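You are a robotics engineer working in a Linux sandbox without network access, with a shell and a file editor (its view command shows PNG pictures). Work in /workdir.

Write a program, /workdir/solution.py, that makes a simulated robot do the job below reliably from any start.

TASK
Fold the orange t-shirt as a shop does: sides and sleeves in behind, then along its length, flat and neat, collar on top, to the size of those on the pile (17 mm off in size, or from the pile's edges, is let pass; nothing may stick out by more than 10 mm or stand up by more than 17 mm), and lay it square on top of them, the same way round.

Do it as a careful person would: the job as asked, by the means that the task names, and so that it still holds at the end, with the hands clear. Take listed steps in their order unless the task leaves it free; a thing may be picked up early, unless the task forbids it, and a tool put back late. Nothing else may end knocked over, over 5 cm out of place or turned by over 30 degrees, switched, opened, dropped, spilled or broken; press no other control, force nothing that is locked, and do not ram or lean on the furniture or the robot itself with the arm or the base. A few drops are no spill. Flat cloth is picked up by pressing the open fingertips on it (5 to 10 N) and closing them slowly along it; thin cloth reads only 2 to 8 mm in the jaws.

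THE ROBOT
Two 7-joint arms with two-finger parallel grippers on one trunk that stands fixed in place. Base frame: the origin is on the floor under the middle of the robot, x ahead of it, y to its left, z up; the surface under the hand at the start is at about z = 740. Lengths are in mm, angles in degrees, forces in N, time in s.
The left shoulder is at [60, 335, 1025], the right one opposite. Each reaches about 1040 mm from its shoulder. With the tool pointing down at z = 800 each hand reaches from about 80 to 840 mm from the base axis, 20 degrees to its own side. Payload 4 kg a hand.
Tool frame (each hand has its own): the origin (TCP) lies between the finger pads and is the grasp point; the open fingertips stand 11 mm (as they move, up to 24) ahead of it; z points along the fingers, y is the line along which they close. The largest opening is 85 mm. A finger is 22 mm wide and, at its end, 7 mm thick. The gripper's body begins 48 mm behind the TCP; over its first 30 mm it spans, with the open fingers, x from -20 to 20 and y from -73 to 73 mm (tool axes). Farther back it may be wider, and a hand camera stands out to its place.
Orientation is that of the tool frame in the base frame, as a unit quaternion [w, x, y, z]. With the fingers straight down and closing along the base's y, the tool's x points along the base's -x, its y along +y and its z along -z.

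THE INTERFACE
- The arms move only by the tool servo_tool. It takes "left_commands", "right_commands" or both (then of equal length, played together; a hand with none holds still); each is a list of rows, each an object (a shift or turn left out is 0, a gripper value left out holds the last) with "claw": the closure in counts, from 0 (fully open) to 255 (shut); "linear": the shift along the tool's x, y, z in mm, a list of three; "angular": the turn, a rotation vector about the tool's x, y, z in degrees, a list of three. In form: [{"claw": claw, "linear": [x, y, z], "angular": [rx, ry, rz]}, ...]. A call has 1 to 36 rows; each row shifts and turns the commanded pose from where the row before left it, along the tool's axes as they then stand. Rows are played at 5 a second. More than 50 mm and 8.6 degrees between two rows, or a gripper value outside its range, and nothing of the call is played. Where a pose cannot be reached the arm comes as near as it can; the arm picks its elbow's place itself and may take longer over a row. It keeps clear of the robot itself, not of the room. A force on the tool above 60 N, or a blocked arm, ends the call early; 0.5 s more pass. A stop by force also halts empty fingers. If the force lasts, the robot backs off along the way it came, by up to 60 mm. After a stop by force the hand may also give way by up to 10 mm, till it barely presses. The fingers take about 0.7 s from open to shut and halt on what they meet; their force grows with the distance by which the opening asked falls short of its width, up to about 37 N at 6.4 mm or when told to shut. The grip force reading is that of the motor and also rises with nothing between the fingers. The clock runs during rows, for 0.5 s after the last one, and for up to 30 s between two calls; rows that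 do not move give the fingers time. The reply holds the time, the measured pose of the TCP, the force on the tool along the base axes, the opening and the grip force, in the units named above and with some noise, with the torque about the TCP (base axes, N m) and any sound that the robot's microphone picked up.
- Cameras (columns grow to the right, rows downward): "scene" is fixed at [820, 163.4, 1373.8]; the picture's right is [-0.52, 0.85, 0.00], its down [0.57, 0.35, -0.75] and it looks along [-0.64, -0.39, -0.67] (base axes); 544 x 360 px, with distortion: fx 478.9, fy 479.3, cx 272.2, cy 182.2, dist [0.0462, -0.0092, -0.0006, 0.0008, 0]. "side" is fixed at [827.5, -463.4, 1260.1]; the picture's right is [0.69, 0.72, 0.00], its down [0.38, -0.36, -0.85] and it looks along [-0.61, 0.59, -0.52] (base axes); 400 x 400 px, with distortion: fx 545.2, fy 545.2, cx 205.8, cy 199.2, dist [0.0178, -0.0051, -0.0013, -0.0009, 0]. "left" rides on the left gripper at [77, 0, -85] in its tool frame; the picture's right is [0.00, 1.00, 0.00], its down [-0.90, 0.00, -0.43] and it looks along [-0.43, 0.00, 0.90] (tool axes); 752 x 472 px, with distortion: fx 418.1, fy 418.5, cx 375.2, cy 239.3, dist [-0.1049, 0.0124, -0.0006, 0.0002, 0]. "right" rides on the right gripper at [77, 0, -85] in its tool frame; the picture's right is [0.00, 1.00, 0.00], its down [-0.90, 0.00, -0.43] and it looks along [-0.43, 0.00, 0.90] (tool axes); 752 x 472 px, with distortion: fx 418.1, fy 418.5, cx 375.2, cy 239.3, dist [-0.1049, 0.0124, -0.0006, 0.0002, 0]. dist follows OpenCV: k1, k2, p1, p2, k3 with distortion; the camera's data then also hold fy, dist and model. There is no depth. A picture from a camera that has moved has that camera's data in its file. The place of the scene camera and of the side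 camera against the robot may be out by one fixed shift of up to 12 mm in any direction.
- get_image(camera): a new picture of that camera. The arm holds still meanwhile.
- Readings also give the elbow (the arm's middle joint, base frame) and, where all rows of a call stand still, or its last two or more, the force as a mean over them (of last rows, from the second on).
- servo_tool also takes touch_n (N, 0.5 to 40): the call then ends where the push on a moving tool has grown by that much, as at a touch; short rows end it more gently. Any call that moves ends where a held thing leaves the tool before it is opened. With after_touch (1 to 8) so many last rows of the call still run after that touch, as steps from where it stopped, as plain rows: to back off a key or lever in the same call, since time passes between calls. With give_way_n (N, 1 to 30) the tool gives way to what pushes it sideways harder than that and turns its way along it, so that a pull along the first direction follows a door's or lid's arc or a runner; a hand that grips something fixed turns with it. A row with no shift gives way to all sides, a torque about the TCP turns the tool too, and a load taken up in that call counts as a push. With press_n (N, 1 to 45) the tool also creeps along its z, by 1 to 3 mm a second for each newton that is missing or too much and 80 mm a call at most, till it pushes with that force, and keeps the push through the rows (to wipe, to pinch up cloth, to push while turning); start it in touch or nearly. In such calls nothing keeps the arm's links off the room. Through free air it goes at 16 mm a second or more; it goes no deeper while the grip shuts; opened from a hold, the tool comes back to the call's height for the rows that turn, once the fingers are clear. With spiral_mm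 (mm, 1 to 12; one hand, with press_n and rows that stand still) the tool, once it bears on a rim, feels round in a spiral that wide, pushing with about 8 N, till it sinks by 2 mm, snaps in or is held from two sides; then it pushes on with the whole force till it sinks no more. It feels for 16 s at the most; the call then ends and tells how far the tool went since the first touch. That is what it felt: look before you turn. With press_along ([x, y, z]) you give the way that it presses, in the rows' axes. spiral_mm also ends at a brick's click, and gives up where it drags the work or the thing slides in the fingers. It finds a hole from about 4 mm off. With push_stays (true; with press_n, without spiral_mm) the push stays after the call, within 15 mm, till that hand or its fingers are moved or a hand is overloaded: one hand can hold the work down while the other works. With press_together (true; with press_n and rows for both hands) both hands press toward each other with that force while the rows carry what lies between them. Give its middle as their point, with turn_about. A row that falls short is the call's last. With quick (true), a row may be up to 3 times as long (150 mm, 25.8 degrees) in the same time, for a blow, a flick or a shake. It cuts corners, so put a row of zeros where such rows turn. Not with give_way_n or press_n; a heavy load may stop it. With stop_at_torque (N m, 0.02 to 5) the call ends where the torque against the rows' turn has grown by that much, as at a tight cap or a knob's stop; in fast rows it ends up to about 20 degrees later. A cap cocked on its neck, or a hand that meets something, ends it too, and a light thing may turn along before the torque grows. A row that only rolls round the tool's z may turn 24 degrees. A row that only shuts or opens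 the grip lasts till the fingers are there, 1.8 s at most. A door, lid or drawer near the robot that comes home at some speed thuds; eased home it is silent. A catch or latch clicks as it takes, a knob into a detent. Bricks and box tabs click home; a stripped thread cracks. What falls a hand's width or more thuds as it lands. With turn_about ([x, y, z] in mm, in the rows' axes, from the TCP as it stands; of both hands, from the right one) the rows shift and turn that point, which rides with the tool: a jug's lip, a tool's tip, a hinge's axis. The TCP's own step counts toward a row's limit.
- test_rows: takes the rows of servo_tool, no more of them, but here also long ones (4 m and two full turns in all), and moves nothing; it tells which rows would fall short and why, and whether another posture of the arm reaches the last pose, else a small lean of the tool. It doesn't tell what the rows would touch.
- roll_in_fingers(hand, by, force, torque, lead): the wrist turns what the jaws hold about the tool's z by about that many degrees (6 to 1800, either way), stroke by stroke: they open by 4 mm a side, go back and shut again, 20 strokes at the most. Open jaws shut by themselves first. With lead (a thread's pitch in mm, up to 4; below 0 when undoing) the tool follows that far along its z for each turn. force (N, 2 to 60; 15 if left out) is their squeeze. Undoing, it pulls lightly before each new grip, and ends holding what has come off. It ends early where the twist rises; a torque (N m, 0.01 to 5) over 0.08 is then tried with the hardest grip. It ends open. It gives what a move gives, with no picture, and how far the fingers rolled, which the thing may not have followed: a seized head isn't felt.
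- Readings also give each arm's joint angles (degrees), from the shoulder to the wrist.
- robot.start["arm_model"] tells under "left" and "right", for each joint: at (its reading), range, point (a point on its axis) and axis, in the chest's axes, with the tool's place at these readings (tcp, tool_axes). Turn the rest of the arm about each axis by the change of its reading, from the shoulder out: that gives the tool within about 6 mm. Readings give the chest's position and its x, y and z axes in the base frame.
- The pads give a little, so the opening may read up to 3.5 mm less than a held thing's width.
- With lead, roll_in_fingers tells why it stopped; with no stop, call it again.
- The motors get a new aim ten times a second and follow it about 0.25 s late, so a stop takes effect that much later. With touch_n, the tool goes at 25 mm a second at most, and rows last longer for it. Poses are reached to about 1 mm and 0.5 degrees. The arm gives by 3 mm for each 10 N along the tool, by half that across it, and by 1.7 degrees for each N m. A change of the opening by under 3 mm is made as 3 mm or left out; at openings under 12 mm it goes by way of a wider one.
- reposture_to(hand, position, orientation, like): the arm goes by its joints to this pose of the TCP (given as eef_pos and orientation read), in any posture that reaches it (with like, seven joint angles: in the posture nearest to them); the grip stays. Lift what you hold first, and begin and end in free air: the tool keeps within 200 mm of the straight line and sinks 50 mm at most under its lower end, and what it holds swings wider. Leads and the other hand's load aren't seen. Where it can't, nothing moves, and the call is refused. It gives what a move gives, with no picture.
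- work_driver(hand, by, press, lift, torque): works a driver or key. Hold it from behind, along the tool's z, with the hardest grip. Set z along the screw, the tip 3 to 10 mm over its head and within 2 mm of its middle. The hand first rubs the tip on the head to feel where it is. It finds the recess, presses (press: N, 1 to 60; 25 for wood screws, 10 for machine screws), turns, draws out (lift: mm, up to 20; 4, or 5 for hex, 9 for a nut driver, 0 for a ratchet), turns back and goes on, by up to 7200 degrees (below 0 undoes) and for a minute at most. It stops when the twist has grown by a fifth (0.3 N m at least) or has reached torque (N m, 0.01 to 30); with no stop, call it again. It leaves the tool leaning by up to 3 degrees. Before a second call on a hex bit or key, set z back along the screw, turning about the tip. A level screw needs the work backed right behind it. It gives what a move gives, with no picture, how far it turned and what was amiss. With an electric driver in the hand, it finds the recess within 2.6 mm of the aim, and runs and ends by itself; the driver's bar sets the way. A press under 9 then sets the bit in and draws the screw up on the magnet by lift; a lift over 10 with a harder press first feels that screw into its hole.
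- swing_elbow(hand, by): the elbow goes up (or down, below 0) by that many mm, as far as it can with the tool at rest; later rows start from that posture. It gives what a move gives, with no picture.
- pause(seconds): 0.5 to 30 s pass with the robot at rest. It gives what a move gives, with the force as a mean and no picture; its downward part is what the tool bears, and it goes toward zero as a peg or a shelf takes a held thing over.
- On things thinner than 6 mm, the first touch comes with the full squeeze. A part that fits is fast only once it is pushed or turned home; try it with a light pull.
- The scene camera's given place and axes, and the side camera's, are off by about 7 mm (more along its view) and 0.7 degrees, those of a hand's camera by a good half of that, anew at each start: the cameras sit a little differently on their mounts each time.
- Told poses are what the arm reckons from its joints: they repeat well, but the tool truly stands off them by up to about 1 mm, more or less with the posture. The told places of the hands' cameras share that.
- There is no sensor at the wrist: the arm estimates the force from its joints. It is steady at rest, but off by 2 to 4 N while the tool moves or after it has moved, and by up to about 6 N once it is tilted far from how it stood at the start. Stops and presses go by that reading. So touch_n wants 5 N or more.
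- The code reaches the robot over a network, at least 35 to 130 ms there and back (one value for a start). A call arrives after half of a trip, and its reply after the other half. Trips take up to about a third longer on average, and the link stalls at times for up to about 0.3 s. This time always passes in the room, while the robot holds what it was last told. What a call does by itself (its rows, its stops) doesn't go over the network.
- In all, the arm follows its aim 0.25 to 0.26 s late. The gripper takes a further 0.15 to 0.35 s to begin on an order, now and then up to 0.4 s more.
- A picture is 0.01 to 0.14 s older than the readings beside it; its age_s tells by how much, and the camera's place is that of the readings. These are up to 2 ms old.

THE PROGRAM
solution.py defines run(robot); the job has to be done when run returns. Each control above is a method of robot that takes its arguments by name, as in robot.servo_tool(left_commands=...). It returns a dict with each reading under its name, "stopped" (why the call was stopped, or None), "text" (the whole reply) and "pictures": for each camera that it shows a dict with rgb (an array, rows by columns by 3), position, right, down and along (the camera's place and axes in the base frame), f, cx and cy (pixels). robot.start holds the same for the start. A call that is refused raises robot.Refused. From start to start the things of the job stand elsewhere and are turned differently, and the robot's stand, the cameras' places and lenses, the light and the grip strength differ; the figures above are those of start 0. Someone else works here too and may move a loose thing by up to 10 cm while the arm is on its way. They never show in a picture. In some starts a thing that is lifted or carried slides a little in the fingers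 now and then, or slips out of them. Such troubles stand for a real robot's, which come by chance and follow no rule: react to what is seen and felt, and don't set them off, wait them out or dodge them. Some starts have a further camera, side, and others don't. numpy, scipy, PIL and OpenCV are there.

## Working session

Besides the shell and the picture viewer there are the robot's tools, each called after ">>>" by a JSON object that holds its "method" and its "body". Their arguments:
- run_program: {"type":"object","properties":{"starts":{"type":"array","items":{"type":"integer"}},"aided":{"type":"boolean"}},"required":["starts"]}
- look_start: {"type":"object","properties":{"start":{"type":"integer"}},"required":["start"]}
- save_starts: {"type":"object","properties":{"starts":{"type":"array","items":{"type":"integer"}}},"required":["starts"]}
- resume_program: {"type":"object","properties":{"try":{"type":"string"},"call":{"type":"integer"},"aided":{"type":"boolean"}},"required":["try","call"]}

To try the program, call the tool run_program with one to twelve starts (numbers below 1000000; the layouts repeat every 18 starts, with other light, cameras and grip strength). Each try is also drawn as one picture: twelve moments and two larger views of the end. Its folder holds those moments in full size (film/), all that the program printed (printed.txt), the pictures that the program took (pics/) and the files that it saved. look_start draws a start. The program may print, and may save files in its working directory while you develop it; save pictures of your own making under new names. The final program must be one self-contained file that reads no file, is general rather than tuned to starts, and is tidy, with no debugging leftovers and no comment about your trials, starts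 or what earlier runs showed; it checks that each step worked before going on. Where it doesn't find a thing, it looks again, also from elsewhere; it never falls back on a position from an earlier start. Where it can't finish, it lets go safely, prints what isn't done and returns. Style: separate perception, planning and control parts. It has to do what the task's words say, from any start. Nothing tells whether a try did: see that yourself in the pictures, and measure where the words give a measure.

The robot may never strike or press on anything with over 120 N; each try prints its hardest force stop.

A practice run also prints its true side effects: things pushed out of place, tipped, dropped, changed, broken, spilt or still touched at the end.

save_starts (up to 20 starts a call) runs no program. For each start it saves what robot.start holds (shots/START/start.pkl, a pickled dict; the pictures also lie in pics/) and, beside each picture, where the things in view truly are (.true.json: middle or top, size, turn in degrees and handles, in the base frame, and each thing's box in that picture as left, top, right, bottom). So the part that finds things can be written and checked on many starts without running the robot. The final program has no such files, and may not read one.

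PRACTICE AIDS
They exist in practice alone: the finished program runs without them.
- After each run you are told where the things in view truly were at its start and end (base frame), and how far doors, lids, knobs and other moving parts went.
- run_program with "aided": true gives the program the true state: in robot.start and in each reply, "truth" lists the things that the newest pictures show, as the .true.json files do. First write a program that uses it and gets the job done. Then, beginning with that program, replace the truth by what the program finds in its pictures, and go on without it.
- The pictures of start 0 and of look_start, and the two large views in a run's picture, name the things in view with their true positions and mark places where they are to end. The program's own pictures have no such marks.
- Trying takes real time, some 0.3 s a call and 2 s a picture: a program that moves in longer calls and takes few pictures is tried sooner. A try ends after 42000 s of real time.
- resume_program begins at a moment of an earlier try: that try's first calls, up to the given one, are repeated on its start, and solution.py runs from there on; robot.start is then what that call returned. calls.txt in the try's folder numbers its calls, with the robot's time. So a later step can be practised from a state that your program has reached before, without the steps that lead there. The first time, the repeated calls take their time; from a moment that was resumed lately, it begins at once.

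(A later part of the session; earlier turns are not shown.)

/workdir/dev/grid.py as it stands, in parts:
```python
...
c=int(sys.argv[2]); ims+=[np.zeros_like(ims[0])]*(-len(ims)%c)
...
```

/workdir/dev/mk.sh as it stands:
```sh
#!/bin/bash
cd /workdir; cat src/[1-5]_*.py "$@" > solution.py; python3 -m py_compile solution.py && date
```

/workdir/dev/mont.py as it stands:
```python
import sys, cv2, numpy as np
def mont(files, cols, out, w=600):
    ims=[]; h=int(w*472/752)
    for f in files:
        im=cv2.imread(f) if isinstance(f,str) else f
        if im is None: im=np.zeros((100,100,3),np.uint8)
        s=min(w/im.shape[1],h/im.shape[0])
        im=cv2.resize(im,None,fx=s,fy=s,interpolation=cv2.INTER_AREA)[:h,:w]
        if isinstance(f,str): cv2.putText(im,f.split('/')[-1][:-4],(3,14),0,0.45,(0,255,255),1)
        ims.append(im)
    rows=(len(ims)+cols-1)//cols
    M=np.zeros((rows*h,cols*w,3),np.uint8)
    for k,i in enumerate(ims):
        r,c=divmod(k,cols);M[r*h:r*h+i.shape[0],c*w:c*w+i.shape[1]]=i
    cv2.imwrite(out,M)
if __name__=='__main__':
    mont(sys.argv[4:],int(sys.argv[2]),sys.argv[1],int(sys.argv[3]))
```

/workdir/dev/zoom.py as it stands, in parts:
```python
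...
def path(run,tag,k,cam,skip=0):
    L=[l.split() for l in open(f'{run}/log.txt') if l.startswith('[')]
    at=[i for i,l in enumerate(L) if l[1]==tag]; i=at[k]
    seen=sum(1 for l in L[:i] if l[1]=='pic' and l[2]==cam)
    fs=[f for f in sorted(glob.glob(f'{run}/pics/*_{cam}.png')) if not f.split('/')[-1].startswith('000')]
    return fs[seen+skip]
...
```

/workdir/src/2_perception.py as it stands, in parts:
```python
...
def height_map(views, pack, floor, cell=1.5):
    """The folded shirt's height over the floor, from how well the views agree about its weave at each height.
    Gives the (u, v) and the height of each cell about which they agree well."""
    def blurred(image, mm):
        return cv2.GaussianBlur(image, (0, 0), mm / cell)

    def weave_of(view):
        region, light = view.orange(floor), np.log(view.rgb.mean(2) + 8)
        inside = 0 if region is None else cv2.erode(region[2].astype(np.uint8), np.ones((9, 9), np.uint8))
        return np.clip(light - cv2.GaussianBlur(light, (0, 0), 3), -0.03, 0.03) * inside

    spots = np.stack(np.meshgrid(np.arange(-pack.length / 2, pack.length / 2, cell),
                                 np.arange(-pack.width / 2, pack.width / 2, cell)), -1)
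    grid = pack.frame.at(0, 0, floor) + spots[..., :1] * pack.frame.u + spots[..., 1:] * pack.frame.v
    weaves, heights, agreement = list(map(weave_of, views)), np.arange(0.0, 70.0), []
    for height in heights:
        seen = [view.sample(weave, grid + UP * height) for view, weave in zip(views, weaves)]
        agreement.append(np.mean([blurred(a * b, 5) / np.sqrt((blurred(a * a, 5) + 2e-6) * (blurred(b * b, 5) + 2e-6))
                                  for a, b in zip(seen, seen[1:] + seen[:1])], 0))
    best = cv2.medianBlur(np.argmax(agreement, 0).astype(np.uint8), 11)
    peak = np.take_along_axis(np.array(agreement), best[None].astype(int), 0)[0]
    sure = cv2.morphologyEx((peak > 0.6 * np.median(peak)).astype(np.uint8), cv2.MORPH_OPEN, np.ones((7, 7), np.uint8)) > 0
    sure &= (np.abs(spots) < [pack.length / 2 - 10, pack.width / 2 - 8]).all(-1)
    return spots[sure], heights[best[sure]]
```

```bash
cd /workdir && cat runs/013_start54/printed.txt | cut -c1-200; cat runs/011_start36/printed.txt | cut -c1-200; awk '/pinch_stack/{f=1} f' runs/013_start54/log.txt | cut -c1-220 | sed -n 1,110p
```

```text
STOP 15 measure_pile stopped in row 23 (right hand): the force on the tool changed by as mu
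FOLDS [286.4  -5.9] 0.7 1 [90.2 91.5]
FOLDS [283.4  -3.9] -0.6 1 -1 [89.7 93.5] [78.  86.3]
PACK [361.3   2.4] 178.8  228 x 180 top 39
PACK [469.   38.6] 6.4  226 x 177 top 39
PACK [-2.4 -9.2] 0.4  220 x 179 top 39
PACK [ 1.7 -8.4] -0.1  226 x 174 top 36
MAP med 30 max 39 at [17.7 28.6]
The shirt measures 226 x 174 mm, the pile 221 x 180 mm; its edges are up to 12 mm off and it stands up by 9 mm.
The folded shirt lies on the pile.
i1.00 i1.00 i1.00 i0.92 i0.89 l0.00 l0.00 a0.00
STOP 14 measure_pile stopped in row 24 (right hand): the force on the tool changed by as mu
FOLDS [287.6  -0.2] 0.2 1 [81.3 91.3]
FOLDS [286.   -2.2] -0.2 1 -1 [81.1 93.3] [94.1 93. ]
PACK [359.5 -10.2] 179.8  228 x 185 top 39
PACK [486.9  13.8] 2.8  228 x 184 top 39
PACK [ 1.1 -5.5] 0.4  224 x 193 top 39
MAP med 32 max 45 at [23.  33.8]
SMOOTH ((0, 55, -55), 55, 12)
PACK [ 3.6 -5. ] -0.3  226 x 193 top 35
MAP med 30 max 41 at [11.5 32.5]
SMOOTH ((0, 60, -60), 68, 8)
PACK [ 3.8 -5.2] -1.2  228 x 191 top 35
MAP med 29 max 40 at [15.1 25.8]
The folded shirt lies on the pile.
i1.00 i1.00 i1.00 i0.84 i0.84 l0.00 l0.00 a0.00
[75] pinch_stack t=167.7 real=2215 rows=2 stop=None
      left [454.5 114.9 763.6] yaw 187 lean [-16.4   2.7] F [-1.5, 0.7, 2.1] w 50.4 g 0.1 [32, 34, -2, 122, 44, 11, -83]
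      right [472.8 -36.6 760.5] yaw -173 lean [ 0.6 -4.8] F [0.2, -0.4, 0.4] w 50.4 g 0.1 [24, 44, -14, 96, 8, 39, -33]
[76] pinch_stack t=170.3 real=2328 rows=10 press stop=None
      left [457.8 114.1 749.2] yaw 187 lean [-16.3   2.8] F [-1.7, -0.2, 4.0] w 50.4 g 0.9 [34, 37, 1, 122, 45, 8, -84]
      right [473.3 -32.  740.3] yaw -173 lean [ 0.4 -5.6] F [-1.4, 0.2, 9.3] w 51.2 g 2.0 [24, 47, -13, 96, 8, 36, -33]
[77] pinch_stack t=175.1 real=2607 rows=17 stop=None
      left [460.   89.9 754.4] yaw 189 lean [-18.1  15.1] F [-1.9, 0.5, 2.6] w 7.5 g 18.3 [30, 36, 4, 128, 46, -10, -83]
      right [472.2 -10.6 745.5] yaw -173 lean [  1.6 -17.1] F [0.4, -4.7, 9.0] w 7.3 g 19.1 [13, 48, -24, 100, 3, 28, -24]
[78] carry t=176.5 real=2690 rows=3 stop=None
      left [459.8  82.7 783.9] yaw 189 lean [-17.9  14.7] F [-1.3, -0.5, -0.4] w 7.5 g 18.5 [24, 32, -6, 126, 48, -1, -86]
      right [469.3  -2.9 779.9] yaw -174 lean [  2.2 -16.7] F [1.3, -0.2, 0.2] w 6.8 g 18.2 [13, 44, -24, 98, 2, 34, -26]
[79] pic left
      TRUTH top 808.0 mid [459.0, 36.0, 767.0] neck [567.0, 49.0, 747.0] own [[539, 53, 753], [543, 32, 751], [487, 73, 777], [465, 81, 775]] corners [[359, 98, 781], [397, -64, 766], [561, -36, 778], [548, 123, 778]]
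share_left_lying 0.00
[80] pic right
      TRUTH top 808.0 mid [459.0, 36.0, 767.0] neck [567.0, 49.0, 747.0] own [[539, 52, 753], [543, 31, 751], [487, 73, 777], [465, 81, 775]] corners [[359, 98, 781], [397, -65, 766], [561, -36, 778], [548, 123, 779]]
share_left_lying 0.00
[81] carry t=183.6 real=3074 rows=29 stop=None
      left [ 458.5 -484.1  878.4] yaw 158 lean [ 7.4 50.4] F [-2.1, -1.7, -2.1] w 7.3 g 17.0 [41, 83, -78, 28, 45, 48, -34]
      right [ 418.9 -552.7  879.3] yaw -210 lean [-14.9 -26. ] F [1.9, -0.2, 0.1] w 6.5 g 17.3 [-78, 39, -38, 99, -7, 58, 19]
[82] pic left
      TRUTH top 905.0 mid [432.0, -519.0, 855.0] neck [522.0, -568.0, 828.0] own [[506, -553, 834], [496, -570, 836], [474, -510, 874], [460, -494, 871]] corners [[335, -571, 845], [462, -633, 858], [546, -489, 844], [39
[83] pic right
      TRUTH top 905.0 mid [433.0, -519.0, 855.0] neck [522.0, -568.0, 828.0] own [[506, -553, 835], [496, -570, 836], [474, -510, 874], [460, -494, 871]] corners [[335, -570, 845], [461, -632, 857], [546, -489, 844], [39
share_astray 0.00
[84] set_down t=186.4 real=3203 rows=9 stop=None
      left [ 462.4 -473.2  793.9] yaw 157 lean [ 5.5 45.2] F [-3.0, -3.4, 3.6] w 7.3 g 17.3 [42, 88, -76, 28, 49, 47, -34]
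      right [ 411.4 -566.6  791.7] yaw -210 lean [-14.9 -26.3] F [1.8, -1.1, 3.7] w 6.8 g 17.3 [-77, 48, -34, 101, -4, 47, 24]
[85] set_down t=189.5 real=3339 rows=10 stop=None
      left [ 462.5 -473.1  793.9] yaw 157 lean [ 5.5 45.2] F [-3.0, -3.2, 3.5] w 7.3 g 18.2 [42, 88, -76, 28, 49, 47, -34]
      right [ 383.4 -616.8  848.7] yaw -209 lean [-14.5 -26. ] F [1.3, -0.3, -0.7] w 40.0 g 0.1 [-82, 45, -35, 93, -4, 61, 25]
[86] set_down t=191.7 real=3447 rows=5 stop=None
      left [ 462.5 -473.2  793.9] yaw 157 lean [ 5.5 45.2] F [-3.1, -3.2, 3.4] w 7.3 g 17.4 [42, 88, -76, 28, 49, 47, -34]
      right [ 411.  -573.4  799.8] yaw -209 lean [-14.5 -26. ] F [2.0, -0.6, 1.7] w 0.0 g 30.3 [-77, 48, -34, 99, -4, 50, 23]
[87] set_down t=193.3 real=3522 rows=5 press stop=None
      left [ 462.5 -473.1  793.9] yaw 157 lean [ 5.5 45.2] F [-3.0, -3.2, 3.5] w 7.3 g 17.8 [42, 88, -76, 28, 49, 47, -34]
      right [ 412.8 -570.1  793.8] yaw -209 lean [-14.5 -26. ] F [2.0, -2.3, 2.2] w 0.0 g 30.3 [-76, 48, -34, 100, -4, 48, 23]
[88] set_down t=196.6 real=3643 rows=10 stop=None
      left [ 493.7 -419.5  846.7] yaw 155 lean [ 0.9 36. ] F [0.2, -1.5, 0.5] w 40.3 g 0.0 [41, 79, -69, 28, 50, 58, -37]
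      right [ 413.5 -568.8  791.1] yaw -209 lean [-14.5 -26. ] F [1.6, -4.3, 7.2] w 0.0 g 30.2 [-76, 48, -34, 100, -4, 48, 23]
[89] set_down t=199.1 real=3696 rows=6 stop=None
      left [ 493.7 -419.6  846.3] yaw 155 lean [ 0.9 36. ] F [0.2, -1.5, 0.5] w 40.3 g 0.0 [41, 79, -69, 28, 50, 58, -37]
      right [ 413.1 -567.8  830.4] yaw -209 lean [-14.5 -26. ] F [1.4, -2.3, -0.4] w 0.0 g 29.9 [-77, 44, -35, 99, -6, 53, 22]
[90] rise t=200.4 real=3698 rows=3 stop=None
      left [ 494.1 -419.1  929.1] yaw 155 lean [-0.7 38.3] F [-0.9, -2.1, 0.0] w 40.3 g 0.1 [41, 73, -71, 28, 50, 61, -39]
      right [ 412.  -569.5  932.4] yaw -209 lean [-14.4 -25.9] F [0.7, -1.0, -0.1] w 0.0 g 30.1 [-78, 35, -37, 92, -9, 68, 20]
[91] look t=203.0 real=3703 rows=10 stop=None
      left [419.7  -0.5 981. ] yaw 180 lean [-0.2  0. ] F [0.7, -0.8, 0.1] w 40.3 g 0.1 [8, 42, -69, 79, 39, 85, -74]
      right [ 412.2 -569.3  932.5] yaw -209 lean [-14.5 -26. ] F [0.5, -1.2, -0.2] w 0.0 g 30.2 [-78, 35, -37, 92, -9, 68, 20]
[92] untwist t=207.9 real=3712  stop=None
      left [ 479.9  400.2 1049.8] yaw 180 lean [ 0.2 -0.3] F [0.2, 0.0, 1.0] w 40.3 g 0.1 [-16, 16, -9, 82, 3, 82, 7]
      right [ 412.2 -569.4  932.5] yaw -209 lean [-14.5 -26. ] F [0.5, -1.2, -0.5] w 0.0 g 30.3 [-78, 35, -37, 92, -9, 68, 20]
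[93] untwist t=211.5 real=3720  stop=None
      left [ 479.9  399.9 1049.9] yaw 180 lean [-0.   0.2] F [-0.2, -0.2, 0.7] w 40.3 g 0.0 [-16, 16, -9, 82, 2, 82, 7]
      right [ 479.7 -400.5 1049.4] yaw -180 lean [-0. -0.] F [0.2, -1.2, -0.8] w 0.0 g 30.5 [-17, 16, -9, 82, 3, 82, 7]
[94] look t=213.6 real=3723 rows=4 stop=None
      left [ 479.8  400.2 1050.2] yaw 180 lean [ 0.3 -0.2] F [-0.2, -0.1, 0.6] w 85.3 g 0.0 [-16, 16, -9, 82, 3, 82, 7]
      right [ 522.5 -521.4 1120.4] yaw -180 lean [-15.1   0. ] F [-0.4, -1.6, -0.1] w 85.3 g 0.0 [-31, 15, -5, 73, -5, 78, 26]
[95] pic right
      TRUTH top 821.0 mid [430.0, -521.0, 796.0] neck [523.0, -572.0, 783.0] own [[507, -555, 797], [495, -573, 791], [478, -500, 806], [463, -483, 798]] corners [[312, -561, 790], [480, -645, 790], [557, -498, 789], [38
PACK Frame(origin=array([ 436.1, -529.2]), yaw=-29.045645255925052) 219.7650146795649 179.1687852685042
[96] pic scene
      TRUTH top 821.0 mid [430.0, -521.0, 796.0] neck [523.0, -572.0, 783.0] own [[507, -555, 797], [495, -573, 791], [478, -500, 806], [463, -483, 798]] corners [[312, -561, 790], [480, -645, 790], [557, -498, 789], [38
[97] pic side
      TRUTH top 821.0 mid [430.0, -521.0, 796.0] neck [523.0, -572.0, 783.0] own [[507, -555, 797], [495, -573, 791], [478, -500, 806], [463, -483, 798]] corners [[312, -561, 790], [480, -645, 790], [557, -498, 789], [38
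[98] smooth t=216.1 real=3730 rows=6 stop=None
      left [ 480.2  399.9 1050.1] yaw 180 lean [ 0.3 -0.2] F [-0.2, 0.3, 0.4] w 85.3 g 0.1 [-16, 16, -9, 82, 3, 82, 7]
      right [ 388.1 -615.1  931.6] yaw -209 lean [-14.3 -26.3] F [1.8, -0.3, 0.1] w 0.0 g 30.8 [-58, 32, 3, 88, -27, 78, 42]
[99] smooth t=221.5 real=3739 rows=20 stop=None
      left [ 481.9 -442.2  905.9] yaw 157 lean [13.4 52.1] F [-2.7, -1.5, -0.1] w 0.0 g 27.5 [40, 74, -30, 28, -22, 53, -9]
      right [ 389.3 -615.3  902.8] yaw -209 lean [-14.5 -26.3] F [1.3, -0.9, 0.3] w 0.0 g 30.4 [-59, 35, 2, 90, -28, 74, 44]
[100] smooth t=224.2 real=3771 rows=5 stop=None
      left [ 468.1 -471.3  803.2] yaw 157 lean [ 9.4 49.8] F [-1.7, -0.8, 1.3] w 0.0 g 27.1 [45, 81, -28, 28, -21, 44, -8]
      right [ 402.8 -588.1  800.5] yaw -209 lean [-14.7 -26.4] F [1.9, -1.4, 0.7] w 0.0 g 30.2 [-57, 43, 0, 99, -32, 58, 50]
[101] smooth t=225.8 real=3818 rows=5 press stop=None
      left [ 467.3 -477.9  797.5] yaw 157 lean [ 9.4 49.8] F [-1.1, 0.5, 3.3] w 0.0 g 27.4 [46, 82, -27, 25, -20, 45, -9]
      right [ 404.8 -584.8  793.2] yaw -209 lean [-14.7 -26.4] F [0.9, -1.5, 1.8] w 0.0 g 30.6 [-57, 43, 0, 99, -32, 57, 50]
[102] smooth t=227.8 real=3870 rows=6 stop=None
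      left [ 470.1 -471.2  838.3] yaw 157 lean [ 9.4 49.7] F [-1.0, -2.0, 0.4] w 0.0 g 28.3 [45, 78, -27, 27, -20, 47, -11]
      right [ 400.4 -592.2  835.1] yaw -209 lean [-14.7 -26.4] F [1.2, -0.1, 0.6] w 0.0 g 29.8 [-57, 39, 1, 97, -30, 63, 48]
[103] smooth t=229.8 real=3884 rows=5 stop=None
      left [ 521.7 -497.1  807.7] yaw 163 lean [-3.1 55.5] F [-2.8, -2.9, 1.3] w 0.0 g 27.1 [45, 82, -28, 29, -22, 30, -7]
      right [ 455.3 -619.3  802.4] yaw -209 lean [-14.7 -26.5] F [2.5, -0.6, 0.2] w 0.0 g 30.8 [-54, 48, 0, 86, -31, 64, 44]
[104] smooth t=231.4 real=3931 rows=5 press stop=None
      left [ 523.1 -509.5  799. ] yaw 164 lean [-3.2 55.5] F [-2.9, -1.2, 1.6] w 0.0 g 27.3 [48, 85, -26, 22, -21, 33, -10]
      right [ 457.8 -613.8  792.8] yaw -209 lean [-14.7 -26.4] F [1.2, -2.1, 0.3] w 0.0 g 29.7 [-54, 48, 0, 87, -31, 62, 44]
[105] smooth t=234.0 real=3978 rows=6 stop=None
      left [ 527.6 -501.8  841.3] yaw 164 lean [-3.2 55.5] F [-2.1, -2.5, -0.2] w 0.0 g 27.3 [46, 80, -25, 25, -21, 34, -12]
      right [ 453.6 -621.2  835.4] yaw -209 lean [-14.7 -26.4] F [1.7, -1.7, 0.8] w 0.0 g 30.2 [-54, 45, 1, 85, -30, 68, 42]
[106] smooth t=236.3 real=3992 rows=8 stop=None
      left [ 416.1 -438.9  803.9] yaw 152 lean [24.6 49.1] F [-1.7, -2.5, 0.2] w 0.0 g 27.6 [41, 82, -33, 29, -24, 56, -2]
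      right [ 349.6 -560.3  802.1] yaw -209 lean [-14.3 -26.2] F [1.6, -0.2, 0.1] w 0.0 g 30.7 [-61, 38, 0, 109, -31, 54, 55]
[107] smooth t=237.9 real=4038 rows=5 press stop=None
      left [ 411.3 -450.4  795.7] yaw 152 lean [24.5 49. ] F [-0.6, -0.6, 2.6] w 0.0 g 27.4 [43, 84, -33, 25, -24, 56, -3]
      right [ 352.7 -555.2  791.7] yaw -209 lean [-14.3 -26.1] F [0.7, -1.7, 1.3] w 0.0 g 30.3 [-61, 39, -1, 110, -32, 52, 56]
[108] smooth t=239.9 real=4090 rows=6 stop=None
      left [ 414.1 -443.8  836.7] yaw 152 lean [24.5 49. ] F [-1.0, -2.0, -0.3] w 0.0 g 27.3 [42, 80, -32, 28, -24, 58, -5]
      right [ 349.3 -561.4  833.1] yaw -209 lean [-14.4 -26.1] F [0.9, -1.6, 0.6] w 0.0 g 30.4 [-61, 35, 0, 108, -30, 58, 53]
[109] rise t=241.2 real=4093 rows=3 stop=None
      left [ 414.3 -441.6  930.9] yaw 152 lean [23.7 50. ] F [-0.1, -2.4, 0.0] w 0.0 g 27.9 [42, 72, -32, 29, -24, 61, -10]
      right [ 348.1 -562.8  932.3] yaw -209 lean [-14.3 -26. ] F [2.2, -1.6, 0.3] w 0.0 g 30.3 [-60, 25, 2, 101, -26, 73, 45]
[110] look t=244.6 real=4100 rows=10 stop=None
      left [420.2  -0.2 979.2] yaw 180 lean [0.1 0.2] F [1.2, -0.9, 0.3] w 0.0 g 27.7 [39, 27, -5, 80, 2, 74, -44]
      right [ 348.3 -562.8  932.1] yaw -209 lean [-14.4 -26.1] F [2.1, -0.8, 0.2] w 0.0 g 30.4 [-60, 25, 2, 101, -27, 73, 45]
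[111] look t=247.2 real=4105 rows=10 stop=None
      left [ 480.   400.1 1050.1] yaw 180 lean [0.1 0.1] F [-0.3, -0.5, 0.5] w 85.3 g 0.1 [-4, 16, 7, 83, -2, 82, 12]
      right [ 515.6 -529.2 1119.4] yaw -180 lean [-14.9  -0.1] F [0.7, -1.8, -0.6] w 85.3 g 0.2 [-33, 15, -6, 74, -5, 78, 28]
[112] pic right
      TRUTH top 818.0 mid [431.0, -522.0, 795.0] neck [527.0, -574.0, 785.0] own [[506, -559, 797], [495, -573, 791], [479, -502, 806], [464, -486, 798]] corners [[309, -559, 786], [477, -649, 779], [558, -505, 783], [38
```

```bash
cd /workdir && cat dev/packs.py dev/grid.py; ls runs/013_start54/pics | grep png | tr '\n' ' '; ls runs/013_start54/film
```

```text
"""packs.py RUN starts [px per mm] [which PACK indices]: top views of the folded shirt at each look, collar up"""
import sys,glob,re,json; sys.path.insert(0,'/workdir')
import numpy as np, cv2, solution as S
def looks(run):
    out=[]; n={}; last=None; pile=None; top=''
    fs={c:[f for f in sorted(glob.glob(f'{run}/pics/*_{c}.png')) if '/000_' not in f] for c in('left','right','scene','side')}
    mounts={h:np.zeros(6) for h in S.HANDS}
    for l in open(f'{run}/log.txt'):
        l=re.sub(r'np.float64\((.*?)\)',r'\1',l); w=l.split()
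        if l.startswith('[') and w[1]=='pic':
            k=n.get(w[2],0); n[w[2]]=k+1
            if w[2]=='right' and k<len(fs['right']): last=fs['right'][k]
        m=re.match(r'(PACK|PILE) Frame\(origin=array\(\[(.*?),(.*?)\]\), yaw=(.*?)\) (\S+) (\S+)',l)
        if m:
            v=list(map(float,m.groups()[1:])); p=(S.Frame(np.array(v[:2]),v[2]),v[3],v[4])
            if m[1]=='PILE': pile=p
            else: out.append((last,p,pile))
        m=re.search(r"'right': array\(\[(.*?)\]\)",l)
        if m and l.startswith('SURVEY'): mounts['right']=np.array(list(map(float,m[1].split(','))))
    return out,mounts
def load(f,mount=np.zeros(6)):
    c=json.load(open(f[:-4]+'.json')); c['rgb']=cv2.imread(f)[...,::-1]; return S.View('right',c,mount),c
def top(f,p,pile,k,mount):
    v,c=load(f,mount); F=p[0]; on=np.linalg.norm(F.origin-pile[0].origin)<80
    if on: F=pile[0]
    a,b=np.meshgrid(np.arange(120,-120,-1/k),np.arange(140,-140,-1/k))
    im=v.sample(np.ascontiguousarray(c['rgb'][...,::-1]),F.at(0,0,793 if on else 751)+b[...,None]*F.u+a[...,None]*F.v)
    if on: cv2.rectangle(im,(int((120-94.5)*k),int((140-114.5)*k)),(int((120+94.5)*k),int((140+114.5)*k)),(0,255,0),1)
    cv2.putText(im,'%s %dx%d'%(f.split('start')[-1].replace('/pics/',' ')[:-10],p[1],p[2]),(3,12),0,0.45,(255,0,0),1); return im
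if __name__=='__main__':
    k=float(sys.argv[3]) if len(sys.argv)>3 else 1; cols=[]
    for s in sys.argv[2].split(','):
        L,m=looks(f'/workdir/runs/{sys.argv[1]}_start{s}')
        if len(sys.argv)>4: L=[L[int(i)] for i in sys.argv[4].split(',') if -len(L)<=int(i)<len(L)]
        cols.append([top(*x,k,m['right']) for x in L])
    n=max(map(len,cols)); z=np.zeros_like([c for c in cols if c][0][0])
    cv2.imwrite('/workdir/view/a.png',np.hstack([np.vstack(c+[z]*(n-len(c))) for c in cols]))
"""grid.py RUN cols 'start:index,...' [px/mm]: chosen top views"""
import sys; sys.path.insert(0,'/workdir/dev'); import packs, numpy as np, cv2
ims=[]; k=float(sys.argv[4]) if len(sys.argv)>4 else 1
for w in sys.argv[3].split(','):
    s,i=w.split(':'); L,m=packs.looks(f'/workdir/runs/{sys.argv[1]}_start{s}'); ims.append(packs.top(*L[int(i)],k,m['right']))
c=int(sys.argv[2]); ims+=[np.zeros_like(ims[0])]*(-len(ims)%c)
cv2.imwrite('/workdir/view/a.png',np.vstack([np.hstack(ims[r:r+c]) for r in range(0,len(ims),c)]))
000_left.png 000_right.png 000_scene.png 000_side.png 004_left.png 005_right.png 008_left.png 009_right.png 011_left.png 012_right.png 016_right.png 022_right.png 025_right.png 026_left.png 038_left.png 041_left.png 042_right.png 052_left.png 055_left.png 056_right.png 069_right.png 070_scene.png 071_side.png 075_left.png 085_right.png 086_scene.png 087_side.png 089_right.png 093_left.png 094_right.png 100_left.png 101_right.png 103_left.png 104_right.png 119_right.png 120_scene.png 121_side.png 138_right.png 139_scene.png 140_side.png 142_right.png 144_right.png 146_right.png 00_0s.png
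01_21s.png
02_47s.png
03_58s.png
04_78s.png
05_100s.png
06_125s.png
07_154s.png
08_175s.png
09_197s.png
10_226s.png
11_252s.png
```

```bash
cd /workdir && python3 dev/grid.py 013 4 '54:0,54:1,54:2,54:3' 1.4 && cp view/a.png view/b.png && python3 dev/grid.py 011 4 '36:0,36:1,36:2,36:-1' 1.4 && python3 -c "
import cv2,numpy as np
cv2.imwrite('view/c.png',np.vstack([cv2.imread('view/b.png'),cv2.imread('view/a.png')]))" && cat runs/013_start54/film/../calls.txt | tail -3
```

```text
118 249.9 s get_image
119 251.4 s servo_tool
120 251.6 s get_image
```

View /workdir/view/c.png

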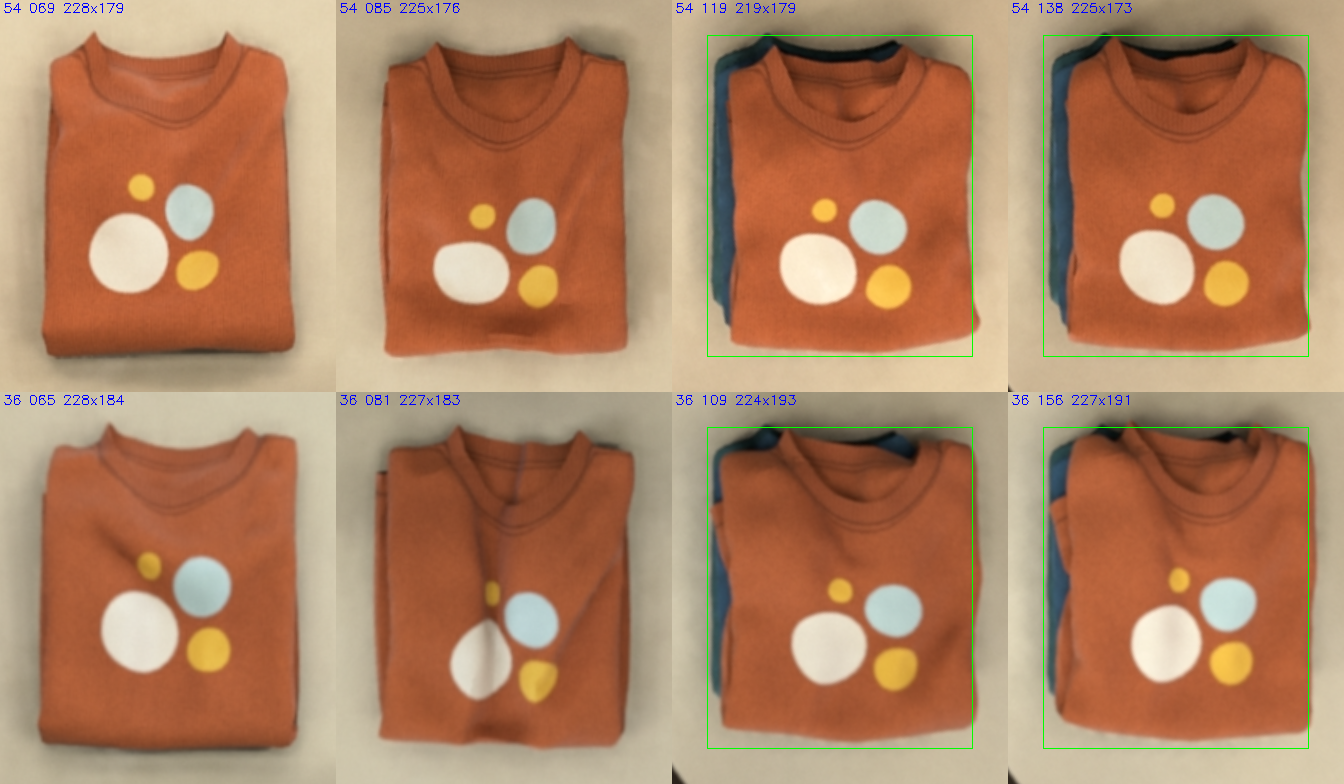

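```bash
cd /workdir && cat > dev/offs.py <<'E'
import sys,glob,re,numpy as np
for d in sorted(sum([glob.glob(f'runs/{r}_start*') for r in sys.argv[1:]],[])):
    L=open(d+'/log.txt').read().split('\n'); s=int(d.split('start')[1])
    idx=[i for i,l in enumerate(L) if l.startswith('share_astray')]
    if not idx: continue
    i=idx[-1]; out=[]
    for k in (2,3):
        m=re.search(r'lean \[\s*(\S+)\s+(\S+?)\s*\]',L[i+k]); out.append(np.hypot(float(m[1]),float(m[2])))
    P=[l.strip()[5:] for l in open(d+'/printed.txt') if l.startswith('PACK')]
    on=[p for p in P if abs(float(p[1:].split()[0]))<30]
    print(d[5:], 'L%d'%(s%18), 'lean %.0f %.0f'%tuple(out), '|', P[len(P)-len(on)-1].split(']')[1], '|', ' | '.join(on[:2]))
E
python3 dev/offs.py 011 012 013
```

```text
011_start25 L7 lean 30 30 |  3.3  236 x 182 top 38 | [-0.3  5.2] 1.7  230 x 186 top 33 | [0.8 7.1] 0.9  235 x 186 top 31
011_start29 L11 lean 37 30 |  6.8  232 x 182 top 38 | [ 1.6 -5.2] -2.0  226 x 189 top 34 | [ 3.5 -3.2] -2.5  229 x 191 top 31
011_start33 L15 lean 30 30 |  4.6  238 x 185 top 33 | [ 1.8 -3. ] -0.8  236 x 187 top 33 | [ 3.1 -2.3] -0.2  237 x 186 top 28
011_start36 L0 lean 48 30 |  2.8  228 x 184 top 39 | [ 1.1 -5.5] 0.4  224 x 193 top 39 | [ 3.6 -5. ] -0.3  226 x 193 top 35
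011_start40 L4 lean 30 30 |  4.0  236 x 188 top 36 | [ 1.3 -1.8] 0.1  231 x 190 top 36 | [ 4.1 -1.1] 0.5  234 x 191 top 34
011_start48 L12 lean 32 30 |  8.5  235 x 183 top 35 | [ 3.6 -0.4] -0.1  230 x 189 top 33 | [5.  0.1] -0.7  234 x 191 top 28
012_start24 L6 lean 30 30 |  3.2  229 x 189 top 38 | [ 0.1 -1.6] -2.1  228 x 197 top 34 | [ 1.  -0.3] -1.4  229 x 197 top 30
012_start26 L8 lean 30 30 |  1.8  235 x 184 top 37 | [-4.8 17.6] 2.5  238 x 197 top 41 | [-2.4 15.8] 2.5  238 x 198 top 32
013_start37 L1 lean 49 30 |  1.3  233 x 179 top 38 | [-5.  -4.9] -2.9  223 x 184 top 36 | [-2.  -6.6] -3.6  230 x 186 top 30
013_start39 L3 lean 31 30 |  6.6  216 x 221 top 64 | [ 3.5 10.1] 15.1  227 x 256 top 52
013_start41 L5 lean 30 30 |  4.0  237 x 204 top 43 | [-12.2  26.3] -27.6  245 x 224 top 52
013_start42 L6 lean 30 31 |  2.5  229 x 185 top 36 | [-2.8 -1.1] -0.4  233 x 198 top 34 | [-2.   0.2] 0.4  235 x 198 top 30
013_start44 L8 lean 31 30 |  5.8  230 x 185 top 37 | [-3.5 -0.4] 1.3  228 x 188 top 38 | [-1.6 -0.7] 1.8  232 x 188 top 30
013_start45 L9 lean 30 30 |  3.9  236 x 181 top 36 | [-2.8 -1.2] 1.5  230 x 189 top 33 | [-0.8 -0.7] 1.7  233 x 188 top 32
013_start46 L10 lean 30 30 |  5.2  234 x 181 top 38 | [-0.5  0.6] 1.1  227 x 187 top 36 | [2.  1.2] 1.9  231 x 186 top 35
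013_start49 L13 lean 33 30 |  3.8  233 x 182 top 38 | [-1.1  0.6] -3.3  232 x 189 top 35 | [ 0.9 -0.1] -2.6  235 x 191 top 31
013_start50 L14 lean 30 30 |  4.6  236 x 179 top 36 | [-2.6 -2.4] -1.4  222 x 188 top 34 | [ 0.3 -0.9] -1.3  226 x 188 top 30
013_start52 L16 lean 46 30 |  7.1  235 x 183 top 38 | [-2.4 -2.9] 0.4  227 x 192 top 35 | [ 1.  -1.3] 0.5  232 x 192 top 30
013_start54 L0 lean 46 30 |  6.4  226 x 177 top 39 | [-2.4 -9.2] 0.4  220 x 179 top 39 | [ 1.7 -8.4] -0.1  226 x 174 top 36
```

```bash
cd /workdir && python3 -c "
import sys; sys.path.insert(0,'dev')
from mont import mont
r='runs/013_start54/pics/'; q='runs/013_start44/pics/'
import glob
print(sorted(f[-13:] for f in glob.glob(q+'*.png')))
mont([r+'100_left.png',r+'101_right.png',r+'103_left.png',r+'104_right.png'],2,'view/a.png',600)"
```

```text
['/000_left.png', '/000_side.png', '/004_left.png', '/008_left.png', '/011_left.png', '/028_left.png', '/041_left.png', '/045_left.png', '/055_left.png', '/058_left.png', '/074_side.png', '/078_left.png', '/090_side.png', '/096_left.png', '/103_left.png', '/120_side.png', '/125_left.png', '/132_left.png', '/149_side.png', '/154_left.png', '/161_left.png', '/164_left.png', '/180_side.png', '/198_side.png', '/216_side.png', '/234_side.png', '000_right.png', '000_scene.png', '005_right.png', '009_right.png', '012_right.png', '016_right.png', '018_right.png', '025_right.png', '029_right.png', '044_right.png', '059_right.png', '072_right.png', '073_scene.png', '088_right.png', '089_scene.png', '092_right.png', '097_right.png', '104_right.png', '118_right.png', '119_scene.png', '122_right.png', '126_right.png', '133_right.png', '147_right.png', '148_scene.png', '151_right.png', '155_right.png', '162_right.png', '165_right.png', '178_right.png', '179_scene.png',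 '196_right.png', '197_scene.png', '200_right.png', '202_right.png', '204_right.png', '214_right.png', '215_scene.png', '218_right.png', '220_right.png', '222_right.png', '232_right.png', '233_scene.png', '236_right.png', '238_right.png', '240_right.png']
```

View /workdir/view/a.png

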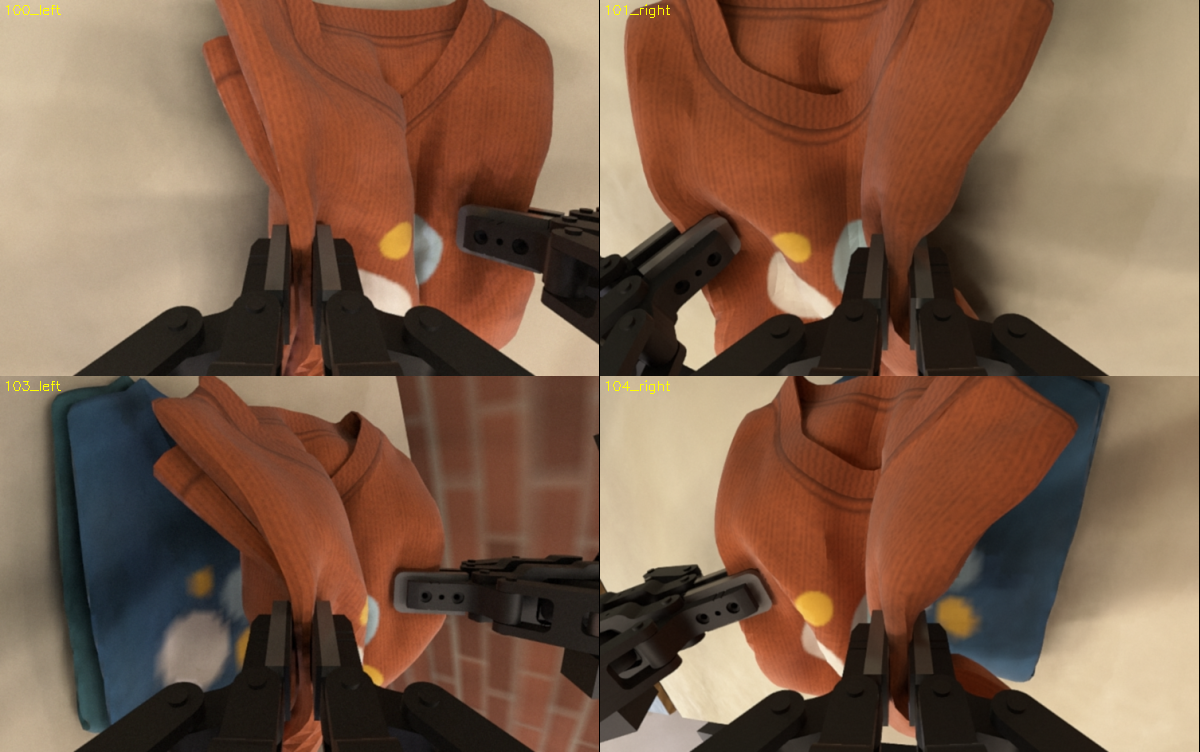

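```bash
cd /workdir && python3 -c "
import sys; sys.path.insert(0,'dev')
from mont import mont
q='runs/013_start44/pics/'
mont([q+'104_right.png',q+'133_right.png',q+'162_right.png',q+'103_left.png'],2,'view/a.png',600)"; grep -h "^i" runs/01[0-3]*/printed.txt | grep -o "l[01]\.[0-9]*" | sort | uniq -c | tr '\n' ' '; grep -l "l1.00\|l0.[6-9]" runs/01[0-3]*/printed.txt
```

```text
     46 l0.00       3 l0.01       3 l0.02       1 l0.04       1 l0.11       1 l0.12       1 l0.18       1 l0.19       1 l0.32       1 l0.40       1 l0.51       1 l0.67       1 l1.00 runs/012_start26/printed.txt
runs/013_start44/printed.txt
```

View /workdir/view/a.png

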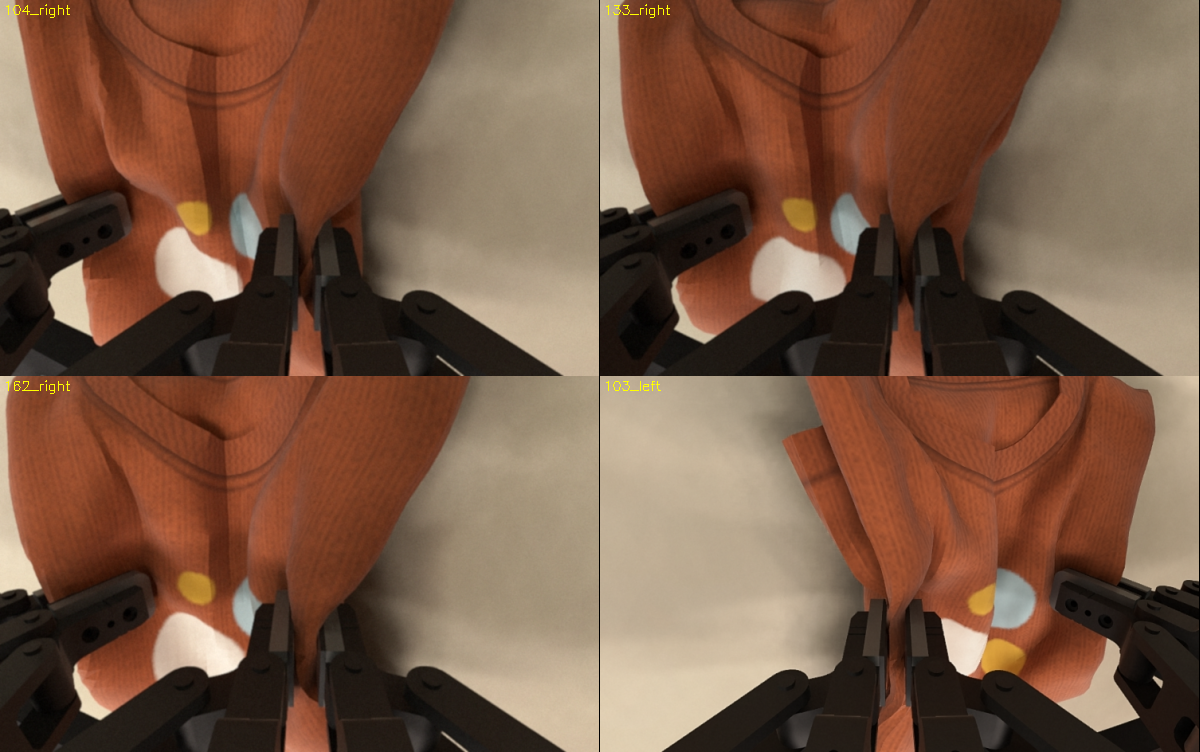

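```bash
cd /workdir && for d in runs/01[0-3]_start*; do awk -v d=$d '/^\[/{h=$2} /^      left/{for(i=1;i<=NF;i++) if($i=="w") wl=$(i+1)} /^      right/{for(i=1;i<=NF;i++) if($i=="w") wr=$(i+1)} /^share_left_lying/{s=s" "$2; n++; if(n%2==0){print d, wl, wr, s; s=""}}' $d/log.txt; done | sort -k5 -n | tail -22
```

```text
runs/013_start41 7.1 5.1  0.00 0.00
runs/013_start41 7.1 6.1  0.00 0.00
runs/013_start45 6.3 6.3  0.00 0.00
runs/013_start49 6.9 6.9  0.00 0.00
runs/013_start50 7.2 5.1  0.00 0.00
runs/013_start54 7.5 6.8  0.00 0.00
runs/011_start40 8.0 5.3  0.00 0.01
runs/013_start42 5.3 7.2  0.00 0.01
runs/013_start44 8.4 7.6  0.00 0.01
runs/010_start31 7.6 7.6  0.00 0.02
runs/011_start48 6.8 6.8  0.00 0.02
runs/012_start26 6.7 5.9  0.00 0.02
runs/010_start35 6.9 7.1  0.00 0.04
runs/013_start52 6.7 6.3  0.00 0.11
runs/013_start39 4.5 6.4  0.00 0.12
runs/012_start24 6.5 5.5  0.00 0.18
runs/013_start46 5.6 6.4  0.00 0.19
runs/013_start37 6.0 6.4  0.00 0.32
runs/012_start23 3.6 5.2  0.00 0.40
runs/013_start44 6.7 4.8  0.00 0.51
runs/013_start44 7.3 4.8  0.00 0.67
runs/012_start26 8.7 4.8  0.00 1.00
```

```bash
cd /workdir && cat dev/maps.py && python3 dev/maps.py 013 44
```

```text
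"""maps.py RUN starts: height maps of each inspection (3 right pictures from the PACK look on)"""
import sys,glob,re; sys.path.insert(0,'/workdir'); sys.path.insert(0,'/workdir/dev')
import numpy as np, cv2, solution as S, packs
S.say=lambda *a:0
from dataclasses import replace
cols=[]
for s in sys.argv[2].split(','):
    run=f'/workdir/runs/{sys.argv[1]}_start{s}'; L,m=packs.looks(run); fs=sorted(glob.glob(f'{run}/pics/*_right.png')); col=[]
    for f,p,pile in L:
        if np.linalg.norm(p[0].origin-pile[0].origin)>80: continue
        i=fs.index(f); vs=[packs.load(g,m['right'])[0] for g in fs[i+1:i+4]]
        if len(vs)<3: continue
        pk=S.fit_pack(vs[0].edges(vs[0].orange(793),793),p[0].yaw)
        sp,h=S.height_map(vs,pk,782)
        print(s,'%.0fx%.0f med %d max %d'%(pk.length,pk.width,np.median(h),h.max()),sp[h.argmax()].round())
        q=pile[0].local(pk.frame.at(0,0)+sp[:,:1]*pk.frame.u+sp[:,1:]*pk.frame.v); H=np.zeros((140,120)); H[np.clip((140-q[:,0])/2,0,139).astype(int),np.clip((120-q[:,1])/2,0,119).astype(int)]=h
        im=cv2.resize(cv2.applyColorMap(np.clip(H*5,0,255).astype(np.uint8),cv2.COLORMAP_TURBO),(240,280),interpolation=cv2.INTER_NEAREST)
        col+=[packs.top(f,p,pile,1,m['right']),im]
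    cols.append(col)
n=max(map(len,cols)); z=np.zeros((280,240,3),np.uint8)
cv2.imwrite('/workdir/view/a.png',np.hstack([np.vstack(c+[z]*(n-len(c))) for c in cols]))
44 230x186 med 23 max 60 [-82. -66.]
44 230x186 med 23 max 49 [-88.   2.]
44 230x186 med 23 max 50 [-90.   3.]
44 231x186 med 23 max 30 [-81. -70.]
```

View /workdir/view/a.png

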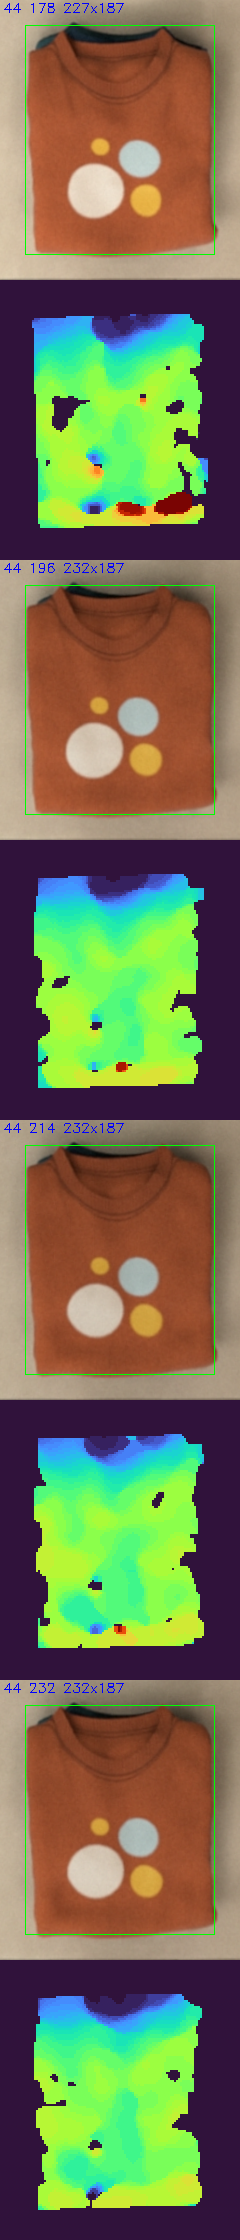

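```bash
cd /workdir && python3 dev/maps.py 013 37,42,44,45,46,49,50,52,54 > /tmp/before.txt; python3 - <<'E'
import sys; sys.path.insert(0,'dev'); from ed import *
sub('src/2_perception.py', """    sure &= (np.abs(spots) < [pack.length / 2 - 10, pack.width / 2 - 8]).all(-1)
    return spots[sure], heights[best[sure]]""", """    sure &= (np.abs(spots) < [pack.length / 2 - 10, pack.width / 2 - 8]).all(-1)
    without_spikes = cv2.morphologyEx(best, cv2.MORPH_OPEN, np.ones((7, 7), np.uint8))
    return spots[sure], heights[without_spikes[sure]]""")
E
dev/mk.sh; python3 dev/maps.py 013 37,42,44,45,46,49,50,52,54 > /tmp/after.txt; paste /tmp/before.txt /tmp/after.txt
```

```text
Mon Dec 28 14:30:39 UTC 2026
37 227x184 med 22 max 36 [-45.  19.]	37 227x184 med 22 max 28 [-97. -56.]
37 227x184 med 23 max 30 [-45.  20.]	37 227x184 med 23 max 28 [-93. -74.]
42 232x196 med 18 max 57 [-83. -54.]	42 232x196 med 18 max 52 [-89. -56.]
42 232x196 med 19 max 29 [ -1. -62.]	42 232x196 med 19 max 28 [-17. -65.]
44 230x186 med 23 max 60 [-82. -66.]	44 230x186 med 23 max 60 [-83. -64.]
44 230x186 med 23 max 49 [-88.   2.]	44 230x186 med 23 max 30 [-100.  -49.]
44 230x186 med 23 max 50 [-90.   3.]	44 230x186 med 23 max 29 [-93. -75.]
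44 231x186 med 23 max 30 [-81. -70.]	44 231x186 med 23 max 29 [-90. -78.]
45 232x187 med 21 max 53 [-87. -59.]	45 232x187 med 21 max 48 [-92. -61.]
45 232x188 med 21 max 31 [-99. -37.]	45 232x188 med 21 max 31 [-104.  -34.]
46 230x185 med 23 max 50 [  9. -40.]	46 230x185 med 23 max 37 [  3. -41.]
46 230x185 med 25 max 37 [  6. -41.]	46 230x185 med 25 max 36 [  0. -43.]
49 232x189 med 23 max 38 [-49.  24.]	49 232x189 med 23 max 31 [56. 23.]
49 232x189 med 23 max 29 [-94. -48.]	49 232x189 med 23 max 29 [-97. -47.]
50 225x188 med 19 max 62 [-72. -74.]	50 225x188 med 19 max 56 [-78. -74.]
50 226x188 med 21 max 29 [-60. -50.]	50 226x188 med 21 max 29 [-63. -49.]
52 230x190 med 22 max 32 [-49.  26.]	52 230x190 med 22 max 27 [ 16. -47.]
52 230x191 med 22 max 28 [-101.   29.]	52 230x191 med 22 max 27 [-103.   25.]
54 224x173 med 26 max 35 [15. 23.]	54 224x173 med 26 max 35 [11. 26.]
54 224x173 med 26 max 35 [23. 20.]	54 224x173 med 26 max 35 [18. 23.]
```

```bash
cd /workdir && ls runs | sed 's/_start.*//' | uniq -c; grep -l "left the tool" runs/*/printed.txt runs/*/log.txt 2>/dev/null; for f in $(grep -l "left the tool" runs/00*/printed.txt); do grep -B6 -A6 "left the tool" $f | cut -c1-220 | head -40; done
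```

```text
      1 002
      2 003
     12 004
      6 005
      6 006
      6 007
      6 008
      6 010
      6 011
      6 012
     12 013
runs/005_start0/log.txt
runs/006_start13/log.txt
```

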